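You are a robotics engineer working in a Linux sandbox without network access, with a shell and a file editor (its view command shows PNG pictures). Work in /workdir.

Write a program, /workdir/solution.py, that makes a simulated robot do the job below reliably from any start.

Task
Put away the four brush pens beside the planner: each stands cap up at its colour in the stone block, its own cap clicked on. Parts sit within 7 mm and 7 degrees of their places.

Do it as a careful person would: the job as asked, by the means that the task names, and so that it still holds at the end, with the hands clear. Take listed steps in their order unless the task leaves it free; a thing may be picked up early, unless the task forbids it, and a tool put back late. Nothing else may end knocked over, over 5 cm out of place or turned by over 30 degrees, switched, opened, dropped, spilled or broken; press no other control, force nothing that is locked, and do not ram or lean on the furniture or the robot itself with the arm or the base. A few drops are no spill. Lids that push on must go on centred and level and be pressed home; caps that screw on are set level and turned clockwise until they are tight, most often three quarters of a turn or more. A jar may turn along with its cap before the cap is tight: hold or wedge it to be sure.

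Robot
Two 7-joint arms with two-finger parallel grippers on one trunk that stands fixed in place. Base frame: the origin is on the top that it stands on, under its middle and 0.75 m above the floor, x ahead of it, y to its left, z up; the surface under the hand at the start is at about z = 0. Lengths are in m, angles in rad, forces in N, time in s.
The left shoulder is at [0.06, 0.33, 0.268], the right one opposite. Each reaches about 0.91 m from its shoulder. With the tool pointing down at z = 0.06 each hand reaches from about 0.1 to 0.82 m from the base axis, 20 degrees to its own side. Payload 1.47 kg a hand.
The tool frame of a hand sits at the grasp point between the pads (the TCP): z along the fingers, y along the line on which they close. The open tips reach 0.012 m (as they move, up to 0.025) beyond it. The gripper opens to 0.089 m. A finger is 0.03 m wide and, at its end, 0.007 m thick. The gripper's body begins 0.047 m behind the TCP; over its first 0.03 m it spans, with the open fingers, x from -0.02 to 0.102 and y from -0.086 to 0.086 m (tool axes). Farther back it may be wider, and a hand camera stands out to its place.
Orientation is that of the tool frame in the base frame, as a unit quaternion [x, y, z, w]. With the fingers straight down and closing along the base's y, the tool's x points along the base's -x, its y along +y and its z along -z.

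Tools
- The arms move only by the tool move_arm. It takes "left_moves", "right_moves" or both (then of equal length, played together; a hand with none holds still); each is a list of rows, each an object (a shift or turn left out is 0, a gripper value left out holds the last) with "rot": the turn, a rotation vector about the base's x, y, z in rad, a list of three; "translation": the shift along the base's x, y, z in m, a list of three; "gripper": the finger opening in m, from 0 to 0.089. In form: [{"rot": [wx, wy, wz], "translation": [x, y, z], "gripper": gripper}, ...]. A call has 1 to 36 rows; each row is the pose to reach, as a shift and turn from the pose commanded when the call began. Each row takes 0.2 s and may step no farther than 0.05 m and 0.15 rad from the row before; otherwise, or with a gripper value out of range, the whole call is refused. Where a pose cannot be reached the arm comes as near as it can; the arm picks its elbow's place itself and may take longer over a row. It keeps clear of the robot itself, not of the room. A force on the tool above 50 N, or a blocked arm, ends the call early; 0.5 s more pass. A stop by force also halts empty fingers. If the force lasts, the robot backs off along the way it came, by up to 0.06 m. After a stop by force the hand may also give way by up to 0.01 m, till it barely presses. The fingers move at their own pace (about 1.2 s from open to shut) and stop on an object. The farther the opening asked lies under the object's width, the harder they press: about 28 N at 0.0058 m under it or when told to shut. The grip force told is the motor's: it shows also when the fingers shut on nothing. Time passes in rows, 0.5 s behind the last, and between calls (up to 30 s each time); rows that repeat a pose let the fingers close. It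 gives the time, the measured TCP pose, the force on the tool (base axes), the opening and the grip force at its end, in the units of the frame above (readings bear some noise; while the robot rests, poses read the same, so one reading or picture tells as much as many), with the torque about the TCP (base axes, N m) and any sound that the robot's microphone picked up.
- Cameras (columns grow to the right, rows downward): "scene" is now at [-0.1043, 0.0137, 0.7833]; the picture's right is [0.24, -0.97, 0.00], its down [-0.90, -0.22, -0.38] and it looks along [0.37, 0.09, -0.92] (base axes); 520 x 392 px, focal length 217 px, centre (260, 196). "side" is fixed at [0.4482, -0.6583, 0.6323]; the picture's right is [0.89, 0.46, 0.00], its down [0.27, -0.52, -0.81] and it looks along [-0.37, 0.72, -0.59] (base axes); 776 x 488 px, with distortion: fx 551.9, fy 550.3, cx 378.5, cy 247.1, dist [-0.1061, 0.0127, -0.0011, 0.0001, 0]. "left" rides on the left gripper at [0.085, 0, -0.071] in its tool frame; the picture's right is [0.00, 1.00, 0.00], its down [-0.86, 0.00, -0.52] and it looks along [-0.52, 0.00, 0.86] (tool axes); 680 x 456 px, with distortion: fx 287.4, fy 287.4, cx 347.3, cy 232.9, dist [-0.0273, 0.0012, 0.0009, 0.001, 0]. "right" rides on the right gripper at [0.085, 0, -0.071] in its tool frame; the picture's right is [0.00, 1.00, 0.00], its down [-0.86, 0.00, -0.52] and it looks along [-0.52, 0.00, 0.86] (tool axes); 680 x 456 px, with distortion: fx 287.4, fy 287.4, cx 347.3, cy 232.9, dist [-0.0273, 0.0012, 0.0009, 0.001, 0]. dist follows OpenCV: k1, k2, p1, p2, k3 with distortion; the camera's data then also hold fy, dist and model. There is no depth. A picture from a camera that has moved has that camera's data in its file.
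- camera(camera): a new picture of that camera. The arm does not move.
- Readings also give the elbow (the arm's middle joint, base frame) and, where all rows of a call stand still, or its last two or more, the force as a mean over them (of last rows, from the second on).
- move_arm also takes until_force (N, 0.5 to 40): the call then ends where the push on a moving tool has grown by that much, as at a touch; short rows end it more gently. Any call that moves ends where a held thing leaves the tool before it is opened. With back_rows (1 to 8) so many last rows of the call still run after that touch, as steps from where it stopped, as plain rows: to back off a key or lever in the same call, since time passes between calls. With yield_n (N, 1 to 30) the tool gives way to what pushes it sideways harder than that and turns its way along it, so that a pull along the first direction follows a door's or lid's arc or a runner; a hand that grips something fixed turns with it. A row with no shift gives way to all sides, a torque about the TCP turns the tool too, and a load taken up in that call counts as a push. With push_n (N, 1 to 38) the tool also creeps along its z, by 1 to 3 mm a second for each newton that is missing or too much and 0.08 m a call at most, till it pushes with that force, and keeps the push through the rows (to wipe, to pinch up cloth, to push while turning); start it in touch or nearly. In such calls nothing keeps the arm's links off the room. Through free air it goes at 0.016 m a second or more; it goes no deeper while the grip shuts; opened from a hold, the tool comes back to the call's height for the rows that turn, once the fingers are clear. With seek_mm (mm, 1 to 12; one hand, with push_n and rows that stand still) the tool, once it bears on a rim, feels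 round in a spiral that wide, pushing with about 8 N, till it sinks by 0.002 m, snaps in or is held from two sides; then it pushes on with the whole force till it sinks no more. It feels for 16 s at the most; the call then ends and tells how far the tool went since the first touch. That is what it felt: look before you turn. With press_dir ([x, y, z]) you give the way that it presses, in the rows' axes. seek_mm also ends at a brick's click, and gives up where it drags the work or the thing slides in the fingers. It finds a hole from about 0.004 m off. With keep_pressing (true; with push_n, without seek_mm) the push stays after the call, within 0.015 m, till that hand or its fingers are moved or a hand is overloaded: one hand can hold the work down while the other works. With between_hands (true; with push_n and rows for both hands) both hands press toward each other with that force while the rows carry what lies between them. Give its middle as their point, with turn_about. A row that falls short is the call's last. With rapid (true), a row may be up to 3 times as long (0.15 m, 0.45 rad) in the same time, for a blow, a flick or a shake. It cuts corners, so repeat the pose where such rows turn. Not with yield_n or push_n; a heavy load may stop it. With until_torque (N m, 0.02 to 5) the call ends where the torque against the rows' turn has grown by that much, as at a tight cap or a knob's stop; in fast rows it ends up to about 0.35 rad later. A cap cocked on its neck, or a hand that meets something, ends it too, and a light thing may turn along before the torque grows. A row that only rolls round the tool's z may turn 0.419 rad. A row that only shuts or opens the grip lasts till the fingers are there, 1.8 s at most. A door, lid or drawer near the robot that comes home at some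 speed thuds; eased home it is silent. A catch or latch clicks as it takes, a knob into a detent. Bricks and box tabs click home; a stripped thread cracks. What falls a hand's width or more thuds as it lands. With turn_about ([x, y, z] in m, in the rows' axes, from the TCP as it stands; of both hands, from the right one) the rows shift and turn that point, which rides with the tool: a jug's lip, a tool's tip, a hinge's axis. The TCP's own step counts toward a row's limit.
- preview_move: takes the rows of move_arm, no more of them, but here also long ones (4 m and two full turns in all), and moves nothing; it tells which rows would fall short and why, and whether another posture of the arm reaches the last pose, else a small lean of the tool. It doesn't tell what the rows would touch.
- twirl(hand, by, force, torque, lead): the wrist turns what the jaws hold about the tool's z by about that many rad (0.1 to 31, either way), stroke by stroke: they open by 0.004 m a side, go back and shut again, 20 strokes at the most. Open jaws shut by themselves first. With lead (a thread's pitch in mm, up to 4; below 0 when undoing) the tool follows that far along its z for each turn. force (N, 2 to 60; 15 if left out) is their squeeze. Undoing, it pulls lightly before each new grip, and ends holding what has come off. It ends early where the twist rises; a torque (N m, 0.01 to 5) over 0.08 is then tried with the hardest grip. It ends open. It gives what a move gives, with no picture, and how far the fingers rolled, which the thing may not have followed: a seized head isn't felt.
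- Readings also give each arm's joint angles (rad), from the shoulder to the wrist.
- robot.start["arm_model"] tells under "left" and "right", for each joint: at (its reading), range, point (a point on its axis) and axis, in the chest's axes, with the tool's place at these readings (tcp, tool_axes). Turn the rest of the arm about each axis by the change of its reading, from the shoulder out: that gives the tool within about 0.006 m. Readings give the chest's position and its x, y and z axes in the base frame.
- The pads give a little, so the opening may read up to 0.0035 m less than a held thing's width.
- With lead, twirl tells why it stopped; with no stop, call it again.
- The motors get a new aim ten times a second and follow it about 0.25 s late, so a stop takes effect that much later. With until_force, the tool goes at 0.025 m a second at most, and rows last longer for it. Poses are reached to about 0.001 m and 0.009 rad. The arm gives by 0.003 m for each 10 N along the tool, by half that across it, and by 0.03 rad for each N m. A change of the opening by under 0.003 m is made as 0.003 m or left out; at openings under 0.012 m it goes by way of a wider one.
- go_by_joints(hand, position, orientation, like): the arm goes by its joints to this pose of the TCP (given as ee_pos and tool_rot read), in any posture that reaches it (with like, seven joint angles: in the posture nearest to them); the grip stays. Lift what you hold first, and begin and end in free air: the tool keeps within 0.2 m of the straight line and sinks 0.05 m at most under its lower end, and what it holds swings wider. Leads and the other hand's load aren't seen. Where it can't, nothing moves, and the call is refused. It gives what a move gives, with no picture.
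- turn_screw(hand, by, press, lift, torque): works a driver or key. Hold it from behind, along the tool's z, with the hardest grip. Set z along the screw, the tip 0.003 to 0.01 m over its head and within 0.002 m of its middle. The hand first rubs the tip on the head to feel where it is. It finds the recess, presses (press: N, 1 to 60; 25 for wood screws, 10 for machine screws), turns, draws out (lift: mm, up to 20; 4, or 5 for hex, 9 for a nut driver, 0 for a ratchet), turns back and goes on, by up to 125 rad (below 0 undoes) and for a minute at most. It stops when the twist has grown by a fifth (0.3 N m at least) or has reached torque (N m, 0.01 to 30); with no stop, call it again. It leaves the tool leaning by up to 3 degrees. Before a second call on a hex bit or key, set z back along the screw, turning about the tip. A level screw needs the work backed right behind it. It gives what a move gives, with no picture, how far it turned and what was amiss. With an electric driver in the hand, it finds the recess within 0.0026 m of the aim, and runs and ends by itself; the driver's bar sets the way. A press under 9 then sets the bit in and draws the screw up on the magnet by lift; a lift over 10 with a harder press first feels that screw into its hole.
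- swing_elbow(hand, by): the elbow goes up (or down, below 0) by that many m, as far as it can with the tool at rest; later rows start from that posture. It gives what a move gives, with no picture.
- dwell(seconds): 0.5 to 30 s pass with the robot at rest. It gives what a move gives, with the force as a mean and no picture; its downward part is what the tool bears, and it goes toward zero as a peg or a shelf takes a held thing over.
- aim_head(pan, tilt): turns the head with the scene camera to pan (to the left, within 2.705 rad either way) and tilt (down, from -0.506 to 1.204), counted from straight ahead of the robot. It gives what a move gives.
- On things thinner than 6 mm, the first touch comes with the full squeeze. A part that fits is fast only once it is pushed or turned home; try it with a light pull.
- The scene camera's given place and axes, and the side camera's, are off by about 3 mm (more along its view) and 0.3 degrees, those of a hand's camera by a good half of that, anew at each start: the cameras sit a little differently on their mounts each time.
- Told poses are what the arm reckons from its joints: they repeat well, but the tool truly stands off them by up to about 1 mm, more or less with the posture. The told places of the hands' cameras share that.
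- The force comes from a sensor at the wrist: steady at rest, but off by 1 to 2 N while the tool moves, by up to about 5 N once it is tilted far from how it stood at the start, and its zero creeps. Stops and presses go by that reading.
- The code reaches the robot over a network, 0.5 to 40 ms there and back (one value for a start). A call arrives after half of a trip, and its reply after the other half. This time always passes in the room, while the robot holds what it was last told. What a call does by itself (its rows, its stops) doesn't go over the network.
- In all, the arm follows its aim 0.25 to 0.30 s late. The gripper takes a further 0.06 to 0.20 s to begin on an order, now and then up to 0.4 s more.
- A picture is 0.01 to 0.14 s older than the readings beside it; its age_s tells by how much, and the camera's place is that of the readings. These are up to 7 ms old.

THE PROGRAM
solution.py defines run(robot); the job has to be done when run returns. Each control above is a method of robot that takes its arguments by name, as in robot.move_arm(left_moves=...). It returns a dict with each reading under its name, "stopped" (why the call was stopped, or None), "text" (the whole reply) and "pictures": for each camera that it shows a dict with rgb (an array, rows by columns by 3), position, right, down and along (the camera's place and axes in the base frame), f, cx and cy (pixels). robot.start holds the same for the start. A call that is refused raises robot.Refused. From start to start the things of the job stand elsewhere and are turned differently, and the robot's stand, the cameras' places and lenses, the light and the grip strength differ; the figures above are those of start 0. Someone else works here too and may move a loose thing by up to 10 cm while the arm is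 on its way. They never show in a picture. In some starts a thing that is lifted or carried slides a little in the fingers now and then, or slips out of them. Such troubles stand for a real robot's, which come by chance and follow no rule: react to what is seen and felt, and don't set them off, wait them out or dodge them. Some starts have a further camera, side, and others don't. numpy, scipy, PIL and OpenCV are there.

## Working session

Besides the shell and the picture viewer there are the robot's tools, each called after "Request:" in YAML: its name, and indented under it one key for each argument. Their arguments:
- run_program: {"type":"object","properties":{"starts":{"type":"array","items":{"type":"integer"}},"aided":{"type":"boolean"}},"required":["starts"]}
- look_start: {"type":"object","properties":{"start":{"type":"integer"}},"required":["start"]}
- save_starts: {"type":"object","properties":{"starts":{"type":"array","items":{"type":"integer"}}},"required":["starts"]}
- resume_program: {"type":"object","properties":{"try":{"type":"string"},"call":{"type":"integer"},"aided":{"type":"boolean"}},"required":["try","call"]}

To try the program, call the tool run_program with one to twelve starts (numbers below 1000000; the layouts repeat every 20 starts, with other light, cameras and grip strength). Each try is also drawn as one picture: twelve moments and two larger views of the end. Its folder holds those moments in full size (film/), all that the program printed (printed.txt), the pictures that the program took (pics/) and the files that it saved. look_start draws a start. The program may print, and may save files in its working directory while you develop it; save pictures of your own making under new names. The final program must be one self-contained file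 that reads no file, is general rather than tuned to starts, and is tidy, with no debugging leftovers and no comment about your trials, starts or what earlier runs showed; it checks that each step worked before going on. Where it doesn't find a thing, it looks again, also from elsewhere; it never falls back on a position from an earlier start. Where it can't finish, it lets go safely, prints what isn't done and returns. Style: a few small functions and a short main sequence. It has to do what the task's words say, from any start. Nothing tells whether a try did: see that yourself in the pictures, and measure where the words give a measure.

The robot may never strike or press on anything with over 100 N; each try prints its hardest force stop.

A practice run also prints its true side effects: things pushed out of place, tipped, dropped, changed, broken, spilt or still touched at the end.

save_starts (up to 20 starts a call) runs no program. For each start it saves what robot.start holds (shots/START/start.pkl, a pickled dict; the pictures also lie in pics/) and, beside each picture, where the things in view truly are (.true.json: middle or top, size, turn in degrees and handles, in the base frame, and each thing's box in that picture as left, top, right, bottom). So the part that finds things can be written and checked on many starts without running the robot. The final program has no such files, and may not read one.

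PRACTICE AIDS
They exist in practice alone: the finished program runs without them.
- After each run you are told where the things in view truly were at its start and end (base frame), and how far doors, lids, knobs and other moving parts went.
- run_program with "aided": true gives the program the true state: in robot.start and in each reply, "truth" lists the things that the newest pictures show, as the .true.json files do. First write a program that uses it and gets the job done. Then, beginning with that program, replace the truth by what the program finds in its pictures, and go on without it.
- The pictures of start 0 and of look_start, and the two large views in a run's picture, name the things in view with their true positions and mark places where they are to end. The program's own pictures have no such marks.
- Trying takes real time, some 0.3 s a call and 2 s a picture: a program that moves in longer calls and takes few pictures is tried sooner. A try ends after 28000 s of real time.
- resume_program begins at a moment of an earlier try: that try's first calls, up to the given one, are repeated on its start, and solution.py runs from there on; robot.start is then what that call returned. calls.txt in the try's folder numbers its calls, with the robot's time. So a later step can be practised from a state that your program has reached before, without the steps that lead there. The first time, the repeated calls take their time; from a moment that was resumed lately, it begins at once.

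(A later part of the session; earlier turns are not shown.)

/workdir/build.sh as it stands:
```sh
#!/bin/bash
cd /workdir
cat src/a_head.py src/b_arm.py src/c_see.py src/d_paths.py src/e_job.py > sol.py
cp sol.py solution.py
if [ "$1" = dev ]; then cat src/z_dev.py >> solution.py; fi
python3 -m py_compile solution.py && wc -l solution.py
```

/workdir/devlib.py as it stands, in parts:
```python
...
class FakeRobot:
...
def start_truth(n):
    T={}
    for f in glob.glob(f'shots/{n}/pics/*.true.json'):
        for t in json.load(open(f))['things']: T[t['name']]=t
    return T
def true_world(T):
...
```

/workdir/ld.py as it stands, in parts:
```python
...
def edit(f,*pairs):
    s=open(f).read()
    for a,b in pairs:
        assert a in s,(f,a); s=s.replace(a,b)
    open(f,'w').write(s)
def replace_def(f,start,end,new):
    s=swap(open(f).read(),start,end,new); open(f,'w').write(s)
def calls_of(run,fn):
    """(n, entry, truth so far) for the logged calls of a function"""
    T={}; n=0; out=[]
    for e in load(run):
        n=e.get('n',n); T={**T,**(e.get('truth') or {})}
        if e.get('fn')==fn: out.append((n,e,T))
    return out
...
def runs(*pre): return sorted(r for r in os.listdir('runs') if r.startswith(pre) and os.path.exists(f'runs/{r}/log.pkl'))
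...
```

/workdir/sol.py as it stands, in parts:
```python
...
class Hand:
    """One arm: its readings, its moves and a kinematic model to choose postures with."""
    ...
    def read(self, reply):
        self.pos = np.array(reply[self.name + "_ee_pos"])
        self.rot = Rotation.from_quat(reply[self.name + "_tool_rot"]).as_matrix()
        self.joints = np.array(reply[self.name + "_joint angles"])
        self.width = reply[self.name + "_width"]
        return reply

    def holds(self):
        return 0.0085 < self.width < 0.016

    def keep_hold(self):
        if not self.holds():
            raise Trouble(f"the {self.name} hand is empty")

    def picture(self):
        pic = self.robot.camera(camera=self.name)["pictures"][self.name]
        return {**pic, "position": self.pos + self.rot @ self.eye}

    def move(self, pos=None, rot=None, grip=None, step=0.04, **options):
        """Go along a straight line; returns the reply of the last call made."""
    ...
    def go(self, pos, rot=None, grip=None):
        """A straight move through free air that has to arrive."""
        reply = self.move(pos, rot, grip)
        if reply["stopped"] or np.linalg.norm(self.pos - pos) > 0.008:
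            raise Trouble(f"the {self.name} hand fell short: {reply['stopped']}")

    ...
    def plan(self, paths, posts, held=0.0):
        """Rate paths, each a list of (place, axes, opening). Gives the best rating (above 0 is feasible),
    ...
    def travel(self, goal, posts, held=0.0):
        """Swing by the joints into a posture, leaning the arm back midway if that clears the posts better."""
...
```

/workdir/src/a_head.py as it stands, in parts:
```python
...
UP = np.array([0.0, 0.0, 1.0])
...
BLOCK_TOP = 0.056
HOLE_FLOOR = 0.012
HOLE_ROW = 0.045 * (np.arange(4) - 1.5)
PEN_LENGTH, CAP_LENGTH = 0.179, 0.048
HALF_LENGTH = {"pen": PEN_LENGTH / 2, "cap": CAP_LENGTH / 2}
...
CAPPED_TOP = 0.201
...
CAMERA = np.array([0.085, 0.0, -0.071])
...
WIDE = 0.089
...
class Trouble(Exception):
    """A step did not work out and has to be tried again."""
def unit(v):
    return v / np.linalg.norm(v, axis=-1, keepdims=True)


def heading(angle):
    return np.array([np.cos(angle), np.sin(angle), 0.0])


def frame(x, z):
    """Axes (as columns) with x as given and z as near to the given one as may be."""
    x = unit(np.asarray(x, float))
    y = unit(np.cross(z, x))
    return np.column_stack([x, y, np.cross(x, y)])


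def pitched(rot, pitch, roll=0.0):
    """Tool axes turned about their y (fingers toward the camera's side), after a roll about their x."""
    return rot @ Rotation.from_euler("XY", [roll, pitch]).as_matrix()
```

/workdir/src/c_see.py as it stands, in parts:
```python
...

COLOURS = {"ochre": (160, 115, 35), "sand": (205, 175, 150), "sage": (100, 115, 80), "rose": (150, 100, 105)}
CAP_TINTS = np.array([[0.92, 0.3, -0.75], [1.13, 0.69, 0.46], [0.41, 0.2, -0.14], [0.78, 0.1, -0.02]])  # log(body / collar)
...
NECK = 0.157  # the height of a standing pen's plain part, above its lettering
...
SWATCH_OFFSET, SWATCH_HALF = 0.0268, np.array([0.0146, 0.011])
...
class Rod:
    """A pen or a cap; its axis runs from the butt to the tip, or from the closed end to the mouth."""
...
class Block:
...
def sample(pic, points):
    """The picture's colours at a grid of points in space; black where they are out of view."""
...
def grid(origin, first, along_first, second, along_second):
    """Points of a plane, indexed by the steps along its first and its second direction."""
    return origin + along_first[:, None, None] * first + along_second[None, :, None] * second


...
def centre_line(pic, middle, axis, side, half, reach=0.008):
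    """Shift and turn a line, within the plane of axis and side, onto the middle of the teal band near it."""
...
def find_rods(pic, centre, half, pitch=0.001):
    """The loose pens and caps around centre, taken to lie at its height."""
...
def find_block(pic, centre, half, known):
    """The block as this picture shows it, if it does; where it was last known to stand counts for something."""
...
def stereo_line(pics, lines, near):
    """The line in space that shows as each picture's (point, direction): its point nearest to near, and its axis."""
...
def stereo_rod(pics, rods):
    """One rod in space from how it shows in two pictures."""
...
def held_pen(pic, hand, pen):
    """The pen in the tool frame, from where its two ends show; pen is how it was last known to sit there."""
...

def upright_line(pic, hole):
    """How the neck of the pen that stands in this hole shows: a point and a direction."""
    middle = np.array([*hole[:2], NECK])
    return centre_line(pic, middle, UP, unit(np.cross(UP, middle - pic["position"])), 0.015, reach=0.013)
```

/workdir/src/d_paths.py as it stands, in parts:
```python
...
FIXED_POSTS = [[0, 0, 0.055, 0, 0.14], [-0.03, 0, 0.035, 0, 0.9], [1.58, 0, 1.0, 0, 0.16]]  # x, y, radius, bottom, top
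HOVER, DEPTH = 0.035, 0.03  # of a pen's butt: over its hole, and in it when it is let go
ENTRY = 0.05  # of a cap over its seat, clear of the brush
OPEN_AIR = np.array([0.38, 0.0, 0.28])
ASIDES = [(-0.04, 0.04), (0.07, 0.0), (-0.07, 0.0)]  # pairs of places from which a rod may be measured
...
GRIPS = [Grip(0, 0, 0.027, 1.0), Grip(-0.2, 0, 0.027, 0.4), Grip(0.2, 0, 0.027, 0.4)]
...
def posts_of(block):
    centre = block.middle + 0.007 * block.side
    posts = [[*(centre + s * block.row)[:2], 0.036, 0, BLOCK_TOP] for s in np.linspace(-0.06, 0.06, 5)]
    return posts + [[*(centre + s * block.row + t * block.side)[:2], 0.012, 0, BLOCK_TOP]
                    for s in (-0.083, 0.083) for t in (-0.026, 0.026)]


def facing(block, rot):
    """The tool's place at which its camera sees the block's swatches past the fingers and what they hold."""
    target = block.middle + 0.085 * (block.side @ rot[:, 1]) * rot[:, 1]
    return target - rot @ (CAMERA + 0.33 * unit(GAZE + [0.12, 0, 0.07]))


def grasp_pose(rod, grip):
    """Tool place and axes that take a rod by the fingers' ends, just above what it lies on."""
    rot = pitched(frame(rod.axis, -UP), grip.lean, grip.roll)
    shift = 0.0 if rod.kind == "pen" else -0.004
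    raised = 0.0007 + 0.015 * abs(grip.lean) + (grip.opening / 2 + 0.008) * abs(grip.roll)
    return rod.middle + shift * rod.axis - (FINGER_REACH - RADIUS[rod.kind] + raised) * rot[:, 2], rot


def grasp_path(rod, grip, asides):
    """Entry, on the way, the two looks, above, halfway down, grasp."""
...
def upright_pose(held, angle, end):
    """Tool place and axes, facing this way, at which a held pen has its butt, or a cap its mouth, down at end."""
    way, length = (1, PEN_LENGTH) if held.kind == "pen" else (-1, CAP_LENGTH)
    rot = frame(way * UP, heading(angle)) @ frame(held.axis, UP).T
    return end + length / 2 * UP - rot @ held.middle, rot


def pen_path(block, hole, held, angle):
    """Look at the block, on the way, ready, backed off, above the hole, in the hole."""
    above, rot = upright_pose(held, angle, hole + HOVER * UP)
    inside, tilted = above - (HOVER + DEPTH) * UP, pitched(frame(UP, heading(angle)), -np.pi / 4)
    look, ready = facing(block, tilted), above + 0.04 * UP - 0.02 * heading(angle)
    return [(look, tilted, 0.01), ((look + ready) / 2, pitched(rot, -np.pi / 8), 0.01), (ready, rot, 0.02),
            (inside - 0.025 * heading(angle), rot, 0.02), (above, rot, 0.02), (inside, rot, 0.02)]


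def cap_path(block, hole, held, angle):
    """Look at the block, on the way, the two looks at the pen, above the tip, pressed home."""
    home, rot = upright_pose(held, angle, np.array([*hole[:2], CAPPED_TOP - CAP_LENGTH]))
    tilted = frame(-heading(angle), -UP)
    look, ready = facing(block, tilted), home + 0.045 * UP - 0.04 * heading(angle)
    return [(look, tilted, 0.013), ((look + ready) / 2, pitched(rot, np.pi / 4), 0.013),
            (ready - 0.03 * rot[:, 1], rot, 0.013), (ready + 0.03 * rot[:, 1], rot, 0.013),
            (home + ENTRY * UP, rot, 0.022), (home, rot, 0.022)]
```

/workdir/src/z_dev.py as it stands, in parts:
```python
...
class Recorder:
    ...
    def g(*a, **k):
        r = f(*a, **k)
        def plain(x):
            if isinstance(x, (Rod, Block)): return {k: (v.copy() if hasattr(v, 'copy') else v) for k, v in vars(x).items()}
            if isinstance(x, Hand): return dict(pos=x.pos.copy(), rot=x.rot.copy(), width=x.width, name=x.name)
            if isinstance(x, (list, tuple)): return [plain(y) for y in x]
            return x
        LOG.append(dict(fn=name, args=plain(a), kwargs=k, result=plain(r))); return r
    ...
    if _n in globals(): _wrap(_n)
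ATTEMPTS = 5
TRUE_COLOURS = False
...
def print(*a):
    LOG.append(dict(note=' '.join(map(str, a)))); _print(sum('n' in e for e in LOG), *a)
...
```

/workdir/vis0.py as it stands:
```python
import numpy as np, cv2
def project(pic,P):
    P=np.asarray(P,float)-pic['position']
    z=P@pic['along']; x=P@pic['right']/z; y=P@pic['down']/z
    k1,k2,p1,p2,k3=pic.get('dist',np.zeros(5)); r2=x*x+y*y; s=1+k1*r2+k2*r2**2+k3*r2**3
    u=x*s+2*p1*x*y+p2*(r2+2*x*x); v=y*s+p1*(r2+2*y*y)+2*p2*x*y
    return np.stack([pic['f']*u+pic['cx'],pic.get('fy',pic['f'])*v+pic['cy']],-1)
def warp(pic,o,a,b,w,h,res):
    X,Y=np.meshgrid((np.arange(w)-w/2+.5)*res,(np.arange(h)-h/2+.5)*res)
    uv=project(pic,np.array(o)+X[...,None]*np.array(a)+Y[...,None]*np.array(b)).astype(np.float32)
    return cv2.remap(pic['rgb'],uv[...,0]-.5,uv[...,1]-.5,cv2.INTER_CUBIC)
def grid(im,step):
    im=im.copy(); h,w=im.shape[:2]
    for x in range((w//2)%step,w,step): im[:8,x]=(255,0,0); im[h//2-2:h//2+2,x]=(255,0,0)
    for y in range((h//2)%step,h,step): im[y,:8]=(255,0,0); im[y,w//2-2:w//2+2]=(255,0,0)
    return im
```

```bash
cd /workdir && cat > t.py <<'E'
exec(open('ld.py').read())
P=[]
for run in runs('012','013'):
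    for n,e,T in calls_of(run,'find_block')[:1]:
        r=e['result']; pic=e['args'][0]
        if not r: continue
        a=r['angle'] if 'angle' in r else np.arctan2(r['row'][1],r['row'][0]); row,side=heading(a),heading(a-np.pi/2)
        P.append([np.median(sample(pic, grid(r['middle'] + x * row + SWATCH_OFFSET * side, row, np.linspace(-0.012, 0.012, 13), side, np.linspace(-0.008, 0.008, 9))),axis=(0,1)) for x in HOLE_ROW])
print(len(P),(np.exp(np.log(np.array(P)+8).mean(0))-8).round(), np.array(P)[:,0].round().tolist())
E
python3 t.py
cat > src/e_job.py <<'E'
# ---------------------------------------------------------------- the job

WORK_MIDDLE = np.array([0.3, 0.0, 0.0055])
LOOKOUTS = [(0.3, 0.03), (0.42, -0.18), (0.42, 0.18), (0.3, -0.3), (0.3, 0.3), (0.45, -0.42), (0.45, 0.42), (0.22, -0.1)]
PARKED = np.array([1.3, -0.2, -2.3, 1.85, -0.15, 1.4, -1.0])  # hand and elbow outward, the shoulder's bulge backward
PROBES = 0.001 * np.array([  # ahead and aside, to feel for a hole or a tip
    [0, 0], [3, 0], [-3, 0], [1.5, 2], [-1.5, -2], [-1.5, 2], [1.5, -2], [6, 0], [-6, 0]])
ATTEMPTS = 16


def nearest(rods, like, within):
    """The rod of the same kind that lies nearest to a given one, if it is near enough."""
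    rods = [rod for rod in rods if rod.kind == like.kind and np.linalg.norm(rod.middle - like.middle) < within]
    return min(rods, key=lambda rod: np.linalg.norm(rod.middle - like.middle), default=None)


def in_tool(rod, pos, rot):
    return Rod(rod.kind, (rod.middle - pos) @ rot, rod.axis @ rot, colour=rod.colour)


def name_colours(rods, colours):
    """Give each of the colours to the rod that it fits, all of them at once."""
    for rod in rods:
        rod.colour = None
    columns = [list(COLOURS).index(colour) for colour in colours]
    costs = np.array([rod.costs[columns] for rod in rods]).reshape(len(rods), len(columns))
    for i, k in zip(*linear_sum_assignment(costs)):
        rods[i].colour = colours[k]


class Job:
    def __init__(self, robot):
        self.hands = [Hand(robot, "left"), Hand(robot, "right")]
        self.hand, self.route, self.block, self.loose = self.hands[0], None, None, []
        self.to_do = {"pen": set(COLOURS), "cap": set(COLOURS)}
        self.filled = set()  # the holes that hold a pen, or may do so
        self.tries = dict.fromkeys(COLOURS, 0)

    # ---- getting about

    def other(self, hand):
        return self.hands[hand is self.hands[0]]

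    def posts(self, hand, but=None):
        """All that an arm has to keep clear of, as upright cylinders."""
        posts = FIXED_POSTS + [[*each.base[:2], 0.06, 0, 0.3] for each in self.hands]
        posts += [[*self.other(hand).base[:2], 0.07, 0.22, 0.6]]
        if self.block:
            posts += posts_of(self.block)
            posts += [[*self.block.holes[colour][:2], 0.007, 0, CAPPED_TOP] for colour in self.filled - {but}]
        return np.array(posts)

    def park(self, hand):
        if np.abs(hand.joints - PARKED).max() > 0.2:
            hand.travel(PARKED, self.posts(hand))

    def call_on(self, hand):
        """Give one hand the desk to itself."""
        self.park(self.other(hand))
        self.hand = hand

    def plan_delivery(self, hand, held, aside=0.0):
        """The best way for a hand to face at a rod's hole: rating, bearing and the joint angles to begin in.
        To cap a pen, the hand has to see it with no other in line."""
        hole = self.block.holes[held.colour]
        beside = any(np.linalg.norm(self.block.holes[other] - hole) < 0.1 for other in self.filled - {held.colour})
        angles = [angle for angle in np.radians(np.arange(70, 300, 10))
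                  if held.kind == "pen" or not beside or abs(heading(angle) @ self.block.row) < 0.75]
        paths = [DELIVERY[held.kind](self.block, held, angle, aside) for angle in angles]
        rating, index, joints = hand.plan(paths, self.posts(hand, but=held.colour))
        return rating, angles[index], joints

    def choose_grasp(self, rod):
        """The hand, grip, route and posture that suit a rod and, if its colour is known, the way to its hole."""
        options = []
        for grip, hand in itertools.product(GRIPS, self.hands):
            if options and max(option[0] for option in options) >= 0.7 * grip.merit:
                break
            routes = [grasp_path(rod, grip, asides) for asides in ASIDES]
            rating, index, joints = hand.plan(routes, self.posts(hand), HALF_LENGTH[rod.kind])
            if rating > 0 and rod.colour:
                rating = min(rating, 3 * self.plan_delivery(hand, in_tool(rod, *grasp_pose(rod, grip)))[0])
            options.append((rating * grip.merit, hand, grip, routes[index], joints))
        rating, *choice = max(options, key=lambda option: option[0])
        if rating <= 0:
            raise Trouble(f"no hand can take the {rod.kind} at {rod.middle.round(2)}")
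        return choice

    # ---- finding

    def overlook(self, spot):
        """Look down on the desk from above a spot; notes the block and gives what seems to lie about."""
        hand, rot = self.hands[int(spot[1] < 0)], pitched(frame(-heading(0), -UP), 0.5)
        rating, _, joints = hand.plan([[(np.array([*spot, 0.44]) - rot @ CAMERA, rot, WIDE)]], self.posts(hand))
        if rating <= 0:
            return []
        self.call_on(hand)
        hand.travel(joints, self.posts(hand))
        pic = hand.picture()
        self.block = find_block(pic, spot, 0.28, self.block) or self.block
        return sorted(find_rods(pic, WORK_MIDDLE, 0.6), key=lambda rod: rod.middle[1])

    def inspect(self, rod, within):
        """Bring a hand over a rod and measure it from two places; gives the grip that will take it."""
        for _ in range(3):
            hand, grip, self.route, joints = self.choose_grasp(rod)
            self.call_on(hand)
            hand.travel(joints, self.posts(hand))
            pics = []
            for pose in self.route[2:4]:
                hand.go(*pose)
                pics.insert(0, hand.picture())
            views = [nearest(find_rods(pic, rod.middle, 0.16, 0.0007), rod, within + 0.008) for pic in pics]
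            found = None not in views and stereo_rod(pics, views)
            if not found or not nearest([found], rod, within) or not -0.005 < found.middle[2] < 0.07:
                break
            settled = np.linalg.norm(found.middle - rod.middle) < 0.02 and found.axis @ rod.axis > 0.98
            rod.middle, rod.axis, rod.costs = found.middle, found.axis, found.costs
            if settled:
                return grip
            hand.go(*self.route[0])
        raise Trouble(f"the {rod.kind} is not where it was")

    def confirm(self, rod):
        """Take a close look at what seems to be a rod; gives it back if it is one."""
        try:
            self.inspect(rod, within=0.035)
            self.hand.go(*self.route[0])
            return rod
        except Trouble:
            self.recover()

    def lying(self, kind, colour):
        return next((rod for rod in self.loose if (rod.kind, rod.colour) == (kind, colour)), None)

    def survey(self):
        """Look from one place after another till all that is left to do is found."""
        known, self.loose = self.loose, []
        for spot in LOOKOUTS:
            for rod in self.overlook(spot):
                if self.block and not nearest(self.loose, rod, 0.025):
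                    rod = nearest(known, rod, 0.015) or self.confirm(rod)
                    if rod and not nearest(self.loose, rod, 0.012):
                        self.loose.append(rod)
            for kind in self.to_do:
                name_colours([rod for rod in self.loose if rod.kind == kind], sorted(self.to_do["cap"]))
            if all(self.lying(kind, colour) for kind, colours in self.to_do.items() for colour in colours):
                break
        if self.block is None:
            raise Trouble("the block is not to be seen")

    # ---- handling

    def pick(self, kind, colour):
        """Take a rod up; gives how it sits in the hand."""
        rod = self.lying(kind, colour)
        if rod is None:
            raise Trouble(f"the {colour} {kind} is not to be seen")
        self.loose.remove(rod)
        grip, hand = self.inspect(rod, within=0.012), self.hand
        flat = abs(rod.axis[2]) < 0.05
        if flat:
            rod.axis = unit(rod.axis * [1, 1, 0])
        pos, rot = grasp_pose(rod, grip)
        hand.go(pos + 0.085 * UP, rot, grip.opening)
        hand.go(pos + 0.02 * UP, rot)
        if hand.move(pos - 0.006 * UP, rot, step=0.0015, until_force=2.5)["stopped"]:
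            if hand.pos[2] > pos[2] + 0.005:
                raise Trouble(f"something lies in the way of the fingers at the {colour} {kind}")
            if flat:
                rod.middle[2] += hand.pos[2] - pos[2] + 0.0007
            hand.move(hand.pos + 0.0005 * UP)
        hand.move(grip=0.0)
        hand.keep_hold()
        held = in_tool(rod, hand.pos, hand.rot)
        held.middle[1] = 0
        self.route[-1] = hand.pos, hand.rot, grip.opening
        hand.go(pos + 0.085 * UP)
        hand.go(self.route[0][0])
        hand.keep_hold()
        return held

    def approach(self, held):
        """Carry a rod to the block, find the block anew and turn the rod upright in front of its hole."""
        hand = self.hand
        for aside in (0, 0.06, -0.06, 0):
            hole = self.block.holes[held.colour]
            rating, angle, joints = self.plan_delivery(hand, held, aside)
            if rating > 0:
                hand.travel(joints, self.posts(hand), HALF_LENGTH[held.kind])
                hand.keep_hold()
                block = find_block(hand.picture(), self.block.middle, 0.12, self.block)
                self.block = block or self.block
                if block and np.linalg.norm(block.holes[held.colour] - hole) < 0.01:
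                    path = DELIVERY[held.kind](block, held, angle, aside)
                    hand.go(*path[2][:2])
                    return path, angle
        raise Trouble(f"the {hand.name} hand finds no way to the {held.colour} hole")

    def aim(self, held, hole, angle):
        """Bring the butt of the held pen over a hole, going by how the pen shows in the fingers."""
        hand = self.hand
        for _ in range(4):
            hand.keep_hold()
            held = held_pen(hand.picture(), hand, held)
            if not held:
                raise Trouble("the pen is not to be seen in the fingers")
            above, rot = upright_pose(held, angle, hole + HOVER * UP)
            if np.linalg.norm(above - hand.pos) < 0.003:
                break
            hand.go(above, rot)
        return held

    def stand(self, colour):
        held = self.pick("pen", colour)
        path, angle = self.approach(held)
        hand, hole = self.hand, self.block.holes[colour]
        self.filled.add(colour)
        held = self.aim(held, hole, angle)
        rim = hole - hand.rot @ (held.middle - PEN_LENGTH / 2 * held.axis)
        for probe in PROBES @ [heading(angle), heading(angle + np.pi / 2)]:
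            hand.go(rim + probe + 0.006 * UP)
            hand.move(rim + probe - DEPTH * UP, step=0.002, until_force=8)
            hand.keep_hold()
            if hand.pos[2] < rim[2] - 0.01:
                break
            hand.go(hand.pos + 0.005 * UP)
        else:
            raise Trouble("the pen does not enter its hole")
        hand.move(grip=0.02)
        self.to_do["pen"].discard(colour)
        hand.go(hand.pos - 0.025 * heading(angle))
        hand.go(hand.pos + 0.06 * UP - 0.02 * heading(angle))
        hand.go(*path[0][:2])

    def lean(self, path, colour):
        """How far the neck of a standing pen is off its hole, as seen from two places."""
        pics, upright = [], np.array([*self.block.holes[colour][:2], NECK])
        for pose in path[2:4]:
            self.hand.go(*pose[:2])
            pics.append(self.hand.picture())
        lines = [upright_line(pic, upright) for pic in pics]
        lean = None if None in lines else stereo_line(pics, [(point, UP) for point, _ in lines], upright)[0] - upright
        if lean is None or np.linalg.norm(lean) > 0.01:
            self.to_do["pen"].add(colour)
            raise Trouble(f"the {colour} pen is not to be seen in its hole")
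        self.to_do["pen"].discard(colour)
        return lean

    def click(self, seat):
        """Push a cap that is over its pen down onto its seat, harder each time; tells whether it clicked."""
        return any("snap" in self.hand.move(seat - 0.012 * UP, step=0.002, until_force=force)["text"]
                   for force in (10, 16, 24))

    def cap(self, colour):
        path, angle = self.approach(self.pick("cap", colour))
        hand, (home, rot, _) = self.hand, path[-1]
        for probe in PROBES @ [heading(angle), heading(angle + np.pi / 2)]:
            lean = self.lean(path, colour)
            entry = home + probe + 1.2 * lean + ENTRY * UP
            hand.go(entry - 0.03 * heading(angle), rot)
            hand.go(entry)
            hand.keep_hold()
            caught = hand.move(entry - 0.034 * UP, step=0.002, until_force=2.5)["stopped"]
            if not caught and self.click(home + probe + 0.6 * lean):
                break
            hand.keep_hold()
            hand.go(np.array([*hand.pos[:2], entry[2]]))
            hand.go(entry - 0.03 * heading(angle))
        else:
            raise Trouble("the cap does not go onto its pen")
        hand.move(grip=0.022)
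        self.to_do["cap"].discard(colour)
        hand.go(hand.pos - 0.04 * heading(angle))
        hand.go(*path[0][:2])

    def recover(self):
        """Draw the hand out from among the things, and lay what it holds back where that came from."""
        hand = self.hand
        if hand.pos[2] < CLEAR:
            if hand.holds():
                hand.move(hand.pos + 0.05 * UP)
            else:
                hand.move(grip=min(max(hand.width + 0.004, 0.022), WIDE))
            hand.move(hand.pos - 0.045 * hand.rot[:, 2])
            hand.move(hand.pos + max(CLEAR + 0.03 - hand.pos[2], 0) * UP)
        if hand.holds():
            pos, rot, opening = self.route[-1]
            hand.travel(hand.plan([self.route], self.posts(hand))[2], self.posts(hand), held=0.09)
            hand.go(*self.route[4][:2])
            hand.move(pos, rot, step=0.004, until_force=2)
            hand.move(grip=opening)
            hand.go(*self.route[4][:2])
            hand.go(*self.route[0])
        if hand.width < WIDE - 0.005:
            hand.move(grip=WIDE)

    def crowding(self, colour):
        """How near the loose things of a colour lie to the other colours' holes."""
        return min((np.linalg.norm(rod.middle - hole) for rod in self.loose if rod.colour == colour
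                    for other, hole in self.block.holes.items() if other != colour), default=1)

    def work(self):
        """Finish one colour after another; those that keep failing go last."""
        self.survey()
        for *_, colour in sorted((self.tries[each] // 2, self.crowding(each), each) for each in self.to_do["cap"]):
            self.tries[colour] += 1
            if self.lying("pen", colour) or colour not in self.filled:
                self.stand(colour)
            self.cap(colour)


def run(robot):
    job = Job(robot)
    for attempt in range(ATTEMPTS + 3):
        try:
            job.recover()
            if job.to_do["cap"] and attempt < ATTEMPTS:
                job.work()
            for hand in job.hands:
                job.park(hand)
            break
        except (Trouble, robot.Refused) as trouble:
            print(f"Trying again: {trouble}.")
    for kind, colours in job.to_do.items():
        if colours:
            print(f"Not done: {kind} of {', '.join(sorted(colours))}.")
E
cat > t.py <<'E'
exec(open('ld.py').read())
edit('src/d_paths.py',
("def facing(block, rot):","def facing(block, rot, aside):"),
("target = block.middle + 0.085 * (block.side @ rot[:, 1]) * rot[:, 1]","target = block.middle + (0.085 * (block.side @ rot[:, 1]) + aside) * rot[:, 1]"),
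("OPEN_AIR = ","CLEAR = 0.27  # a hand above this height is clear of all the things\nOPEN_AIR = "),
("def pen_path(block, hole, held, angle):\n    \"\"\"Look at the block, on the way, ready, backed off, above the hole, in the hole.\"\"\"\n    above, rot = upright_pose(held, angle, hole + HOVER * UP)",
 "def pen_path(block, held, angle, aside):\n    \"\"\"Look at the block, on the way, ready, the two steps of drawing back, above the hole, in the hole.\"\"\"\n    above, rot = upright_pose(held, angle, block.holes[held.colour] + HOVER * UP)"),
("facing(block, tilted)","facing(block, tilted, aside)"),
("            (inside - 0.025 * heading(angle), rot, 0.02), (above, rot, 0.02), (inside, rot, 0.02)]",
 "            (inside + 0.06 * UP - 0.045 * heading(angle), rot, 0.02), (inside - 0.025 * heading(angle), rot, 0.02),\n            (above, rot, 0.02), (inside, rot, 0.02)]"),
("def cap_path(block, hole, held, angle):","def cap_path(block, held, angle, aside):"),
("np.array([*hole[:2], CAPPED_TOP - CAP_LENGTH])","np.array([*block.holes[held.colour][:2], CAPPED_TOP - CAP_LENGTH])"),
("(home, rot, 0.022)]\n","(home, rot, 0.022)]\n\n\nDELIVERY = {\"pen\": pen_path, \"cap\": cap_path}\n"))
replace_def('src/c_see.py','def upright_line','    return centre_line(pic, middle, UP','''def upright_line(pic, neck):
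    """How the neck of a pen that stands about here shows: a point and a direction."""
''')
edit('src/c_see.py',("return centre_line(pic, middle, UP, unit(np.cross(UP, middle - pic[\"position\"])), 0.015, reach=0.013)","return centre_line(pic, neck, UP, unit(np.cross(UP, neck - pic[\"position\"])), 0.015, reach=0.013)"))
edit('src/a_head.py',("HOLE_FLOOR = 0.012\n",""))
E
python3 t.py; cat devlib.py | head -60
```

```text
8 [[155. 121.  57.]
 [194. 174. 149.]
 [ 93. 106.  78.]
 [137.  94.  91.]] [[171.0, 135.0, 60.0], [180.0, 137.0, 62.0], [152.0, 119.0, 63.0], [103.0, 81.0, 35.0], [149.0, 113.0, 55.0], [171.0, 135.0, 61.0], [180.0, 137.0, 63.0], [152.0, 119.0, 63.0]]
import pickle,json,glob,time
import numpy as np
np.set_printoptions(precision=4,suppress=True,linewidth=200)
class FakeRobot:
    def __init__(s,n): s.start=pickle.load(open(f'shots/{n}/start.pkl','rb'))
    def move_arm(s,**k): return {**s.start,'stopped':None}
    def camera(s,camera): return s.start
def start_truth(n):
    T={}
    for f in glob.glob(f'shots/{n}/pics/*.true.json'):
        for t in json.load(open(f))['things']: T[t['name']]=t
    return T
def true_world(T):
    b=T['stone pen block']; y=np.radians(b['yaw']); row=heading(y); mid=np.array(b['centre'])-0.007*np.cross(row,UP); mid[2]=BLOCK_TOP
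    block=Block(mid,y,1-np.eye(4)); rods=[]
    for c in COLOURS:
        for kind,n in [('pen',c+' brush pen'),('cap',c+' pen cap')]:
            if n not in T: continue
            t=T[n]; ax=heading(np.radians(t['yaw']+90)); m=np.array(t['centre'])
            if kind=='pen':
                if ax@(np.array(T['sage pen cap']['centre'])+[.1,0,0]-m)<0: ax=-ax
                el=np.radians(abs(90-t['tilt'])); ax=ax*np.cos(el)+UP*np.sin(el)
            rods.append(Rod(kind,m,ax,colour=c))
    return block,rods
```

```bash
cd /workdir && cat > t.py <<'E'
exec(open('ld.py').read())
edit('src/c_see.py',('{"ochre": (160, 115, 35), "sand": (205, 175, 150), "sage": (100, 115, 80), "rose": (150, 100, 105)}','{"ochre": (155, 120, 55), "sand": (195, 175, 150), "sage": (95, 105, 80), "rose": (140, 95, 95)}'))
E
python3 t.py; nproc; cat > feas.py <<'E'
exec(open('ld.py').read())
from multiprocessing import Pool
MODE=sys.argv[1]
def one(n):
    job=Job(FakeRobot(n%20)); job.block,job.loose=true_world(start_truth(n%20)); out=[]; g=np.random.default_rng(n); t=time.process_time()
    d=lambda: g.uniform(0.04,0.1)*heading(g.uniform(0,6.28))
    if MODE=='block':
        while True:
            b=Block(job.block.middle+d(),job.block.angle+g.uniform(-.3,.3),job.block.costs); P=np.array(posts_of(b))
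            pts=np.array([r.middle+s*HALF_LENGTH[r.kind]*r.axis for r in job.loose for s in np.linspace(-1,1,9)])
            if (np.linalg.norm(pts[:,None,:2]-P[:,:2],axis=-1)-P[:,2]).min()>0.005 and np.linalg.norm(P[:,:2],axis=1).min()>0.1 and b.middle[0]<0.27: break
        job.block=b; out.append(str(b.middle[:2].round(2)))
    if MODE=='rods':
        P=np.array(posts_of(job.block))
        for r in job.loose:
            while True:
                m=r.middle+d(); a=Rotation.from_rotvec(UP*g.uniform(-.6,.6)).apply(r.axis); pts=m+np.linspace(-1,1,9)[:,None]*HALF_LENGTH[r.kind]*a
                if (np.linalg.norm(pts[:,None,:2]-P[:,:2],axis=-1)-P[:,2]).min()>0.01: break
            r.middle,r.axis=m,a
    for c in sorted(COLOURS,key=job.crowding):
        for kind in ('pen','cap'):
            rod=job.lying(kind,c); job.loose.remove(rod)
            try: hand,grip,route,j=job.choose_grasp(rod)
            except Trouble:
                rod.colour=None
                try: job.choose_grasp(rod); why='NODELIVERY'
                except Trouble: why='NOGRASP'
                out.append(f'{c[:3]}-{kind}:{why}{rod.middle[:2].round(2)}{rod.axis[:2].round(1)}'); job.filled.add(c); continue
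            r,a,_=job.plan_delivery(hand,in_tool(rod,*grasp_pose(rod,grip)))
            if r<0.1: out.append(f'{c[:3]}-{kind}:{hand.name[0]}{GRIPS.index(grip)} {r:.2f}@{np.degrees(a):.0f}')
            job.filled.add(c)
    return f'{n} '+' '.join(out)+f' ({time.process_time()-t:.0f}s)'
with Pool(2) as p: print('\n'.join(p.map(one,range(20))))
E
export OMP_NUM_THREADS=1; for m in none block rods; do echo $m; timeout 190 python3 feas.py $m; done
```

```text
2
none
0  (7s)
1  (6s)
2  (5s)
3  (6s)
4  (4s)
5  (4s)
6  (6s)
7  (5s)
8  (5s)
9  (4s)
10  (4s)
11  (5s)
12  (4s)
13  (4s)
14  (7s)
15  (6s)
16  (7s)
17  (5s)
18  (5s)
19  (4s)
block
0 [ 0.13 -0.01] (6s)
1 [ 0.25 -0.15] san-cap:NOGRASP[ 0.25 -0.28][1. 0.] (7s)
2 [ 0.16 -0.05] (4s)
3 [ 0.19 -0.1 ] (5s)
4 [ 0.11 -0.23] (4s)
5 [ 0.24 -0.18] san-cap:NOGRASP[ 0.25 -0.28][1. 0.] (6s)
6 [ 0.19 -0.07] (4s)
7 [ 0.26 -0.2 ] (7s)
8 [ 0.27 -0.11] san-cap:NOGRASP[ 0.25 -0.28][1. 0.] (8s)
9 [0.17 0.06] (4s)
10 [0.22 0.07] (6s)
11 [ 0.15 -0.1 ] (4s)
12 [ 0.27 -0.04] (4s)
13 [ 0.22 -0.14] (9s)
14 [ 0.18 -0.04] (4s)
15 [ 0.15 -0.12] (4s)
16 [ 0.13 -0.16] (5s)
17 [ 0.26 -0.04] (5s)
18 [ 0.23 -0.18] san-cap:NOGRASP[ 0.25 -0.28][1. 0.] (9s)
19 [ 0.2  -0.17] san-cap:NOGRASP[ 0.2  -0.28][1. 0.] (12s)
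rods
0 ros-cap:NOGRASP[0.11 0.32][0.9 0.5] (15s)
1  (7s)
2  (5s)
3  (9s)
4  (5s)
5  (4s)
6  (5s)
7  (5s)
8  (7s)
9  (6s)
10  (5s)
11  (6s)
12  (4s)
13 san-cap:NOGRASP[ 0.18 -0.19][0.9 0.4] ros-pen:NOGRASP[ 0.23 -0.17][0.7 0.7] (7s)
14 ros-cap:NOGRASP[0.12 0.24][ 1.  -0.1] (8s)
15 sag-pen:NOGRASP[ 0.55 -0.07][0. 1.] ros-cap:NOGRASP[0.11 0.22][0.8 0.5] (7s)
16  (6s)
17  (5s)
18  (7s)
19 san-pen:NOGRASP[0.19 0.29][ 0.8 -0.6] (8s)
```

```bash
cd /workdir && sed -i "s/^ATTEMPTS = 5/ATTEMPTS = 7/" src/z_dev.py && ./build.sh dev
```

```text
1044 solution.py
```

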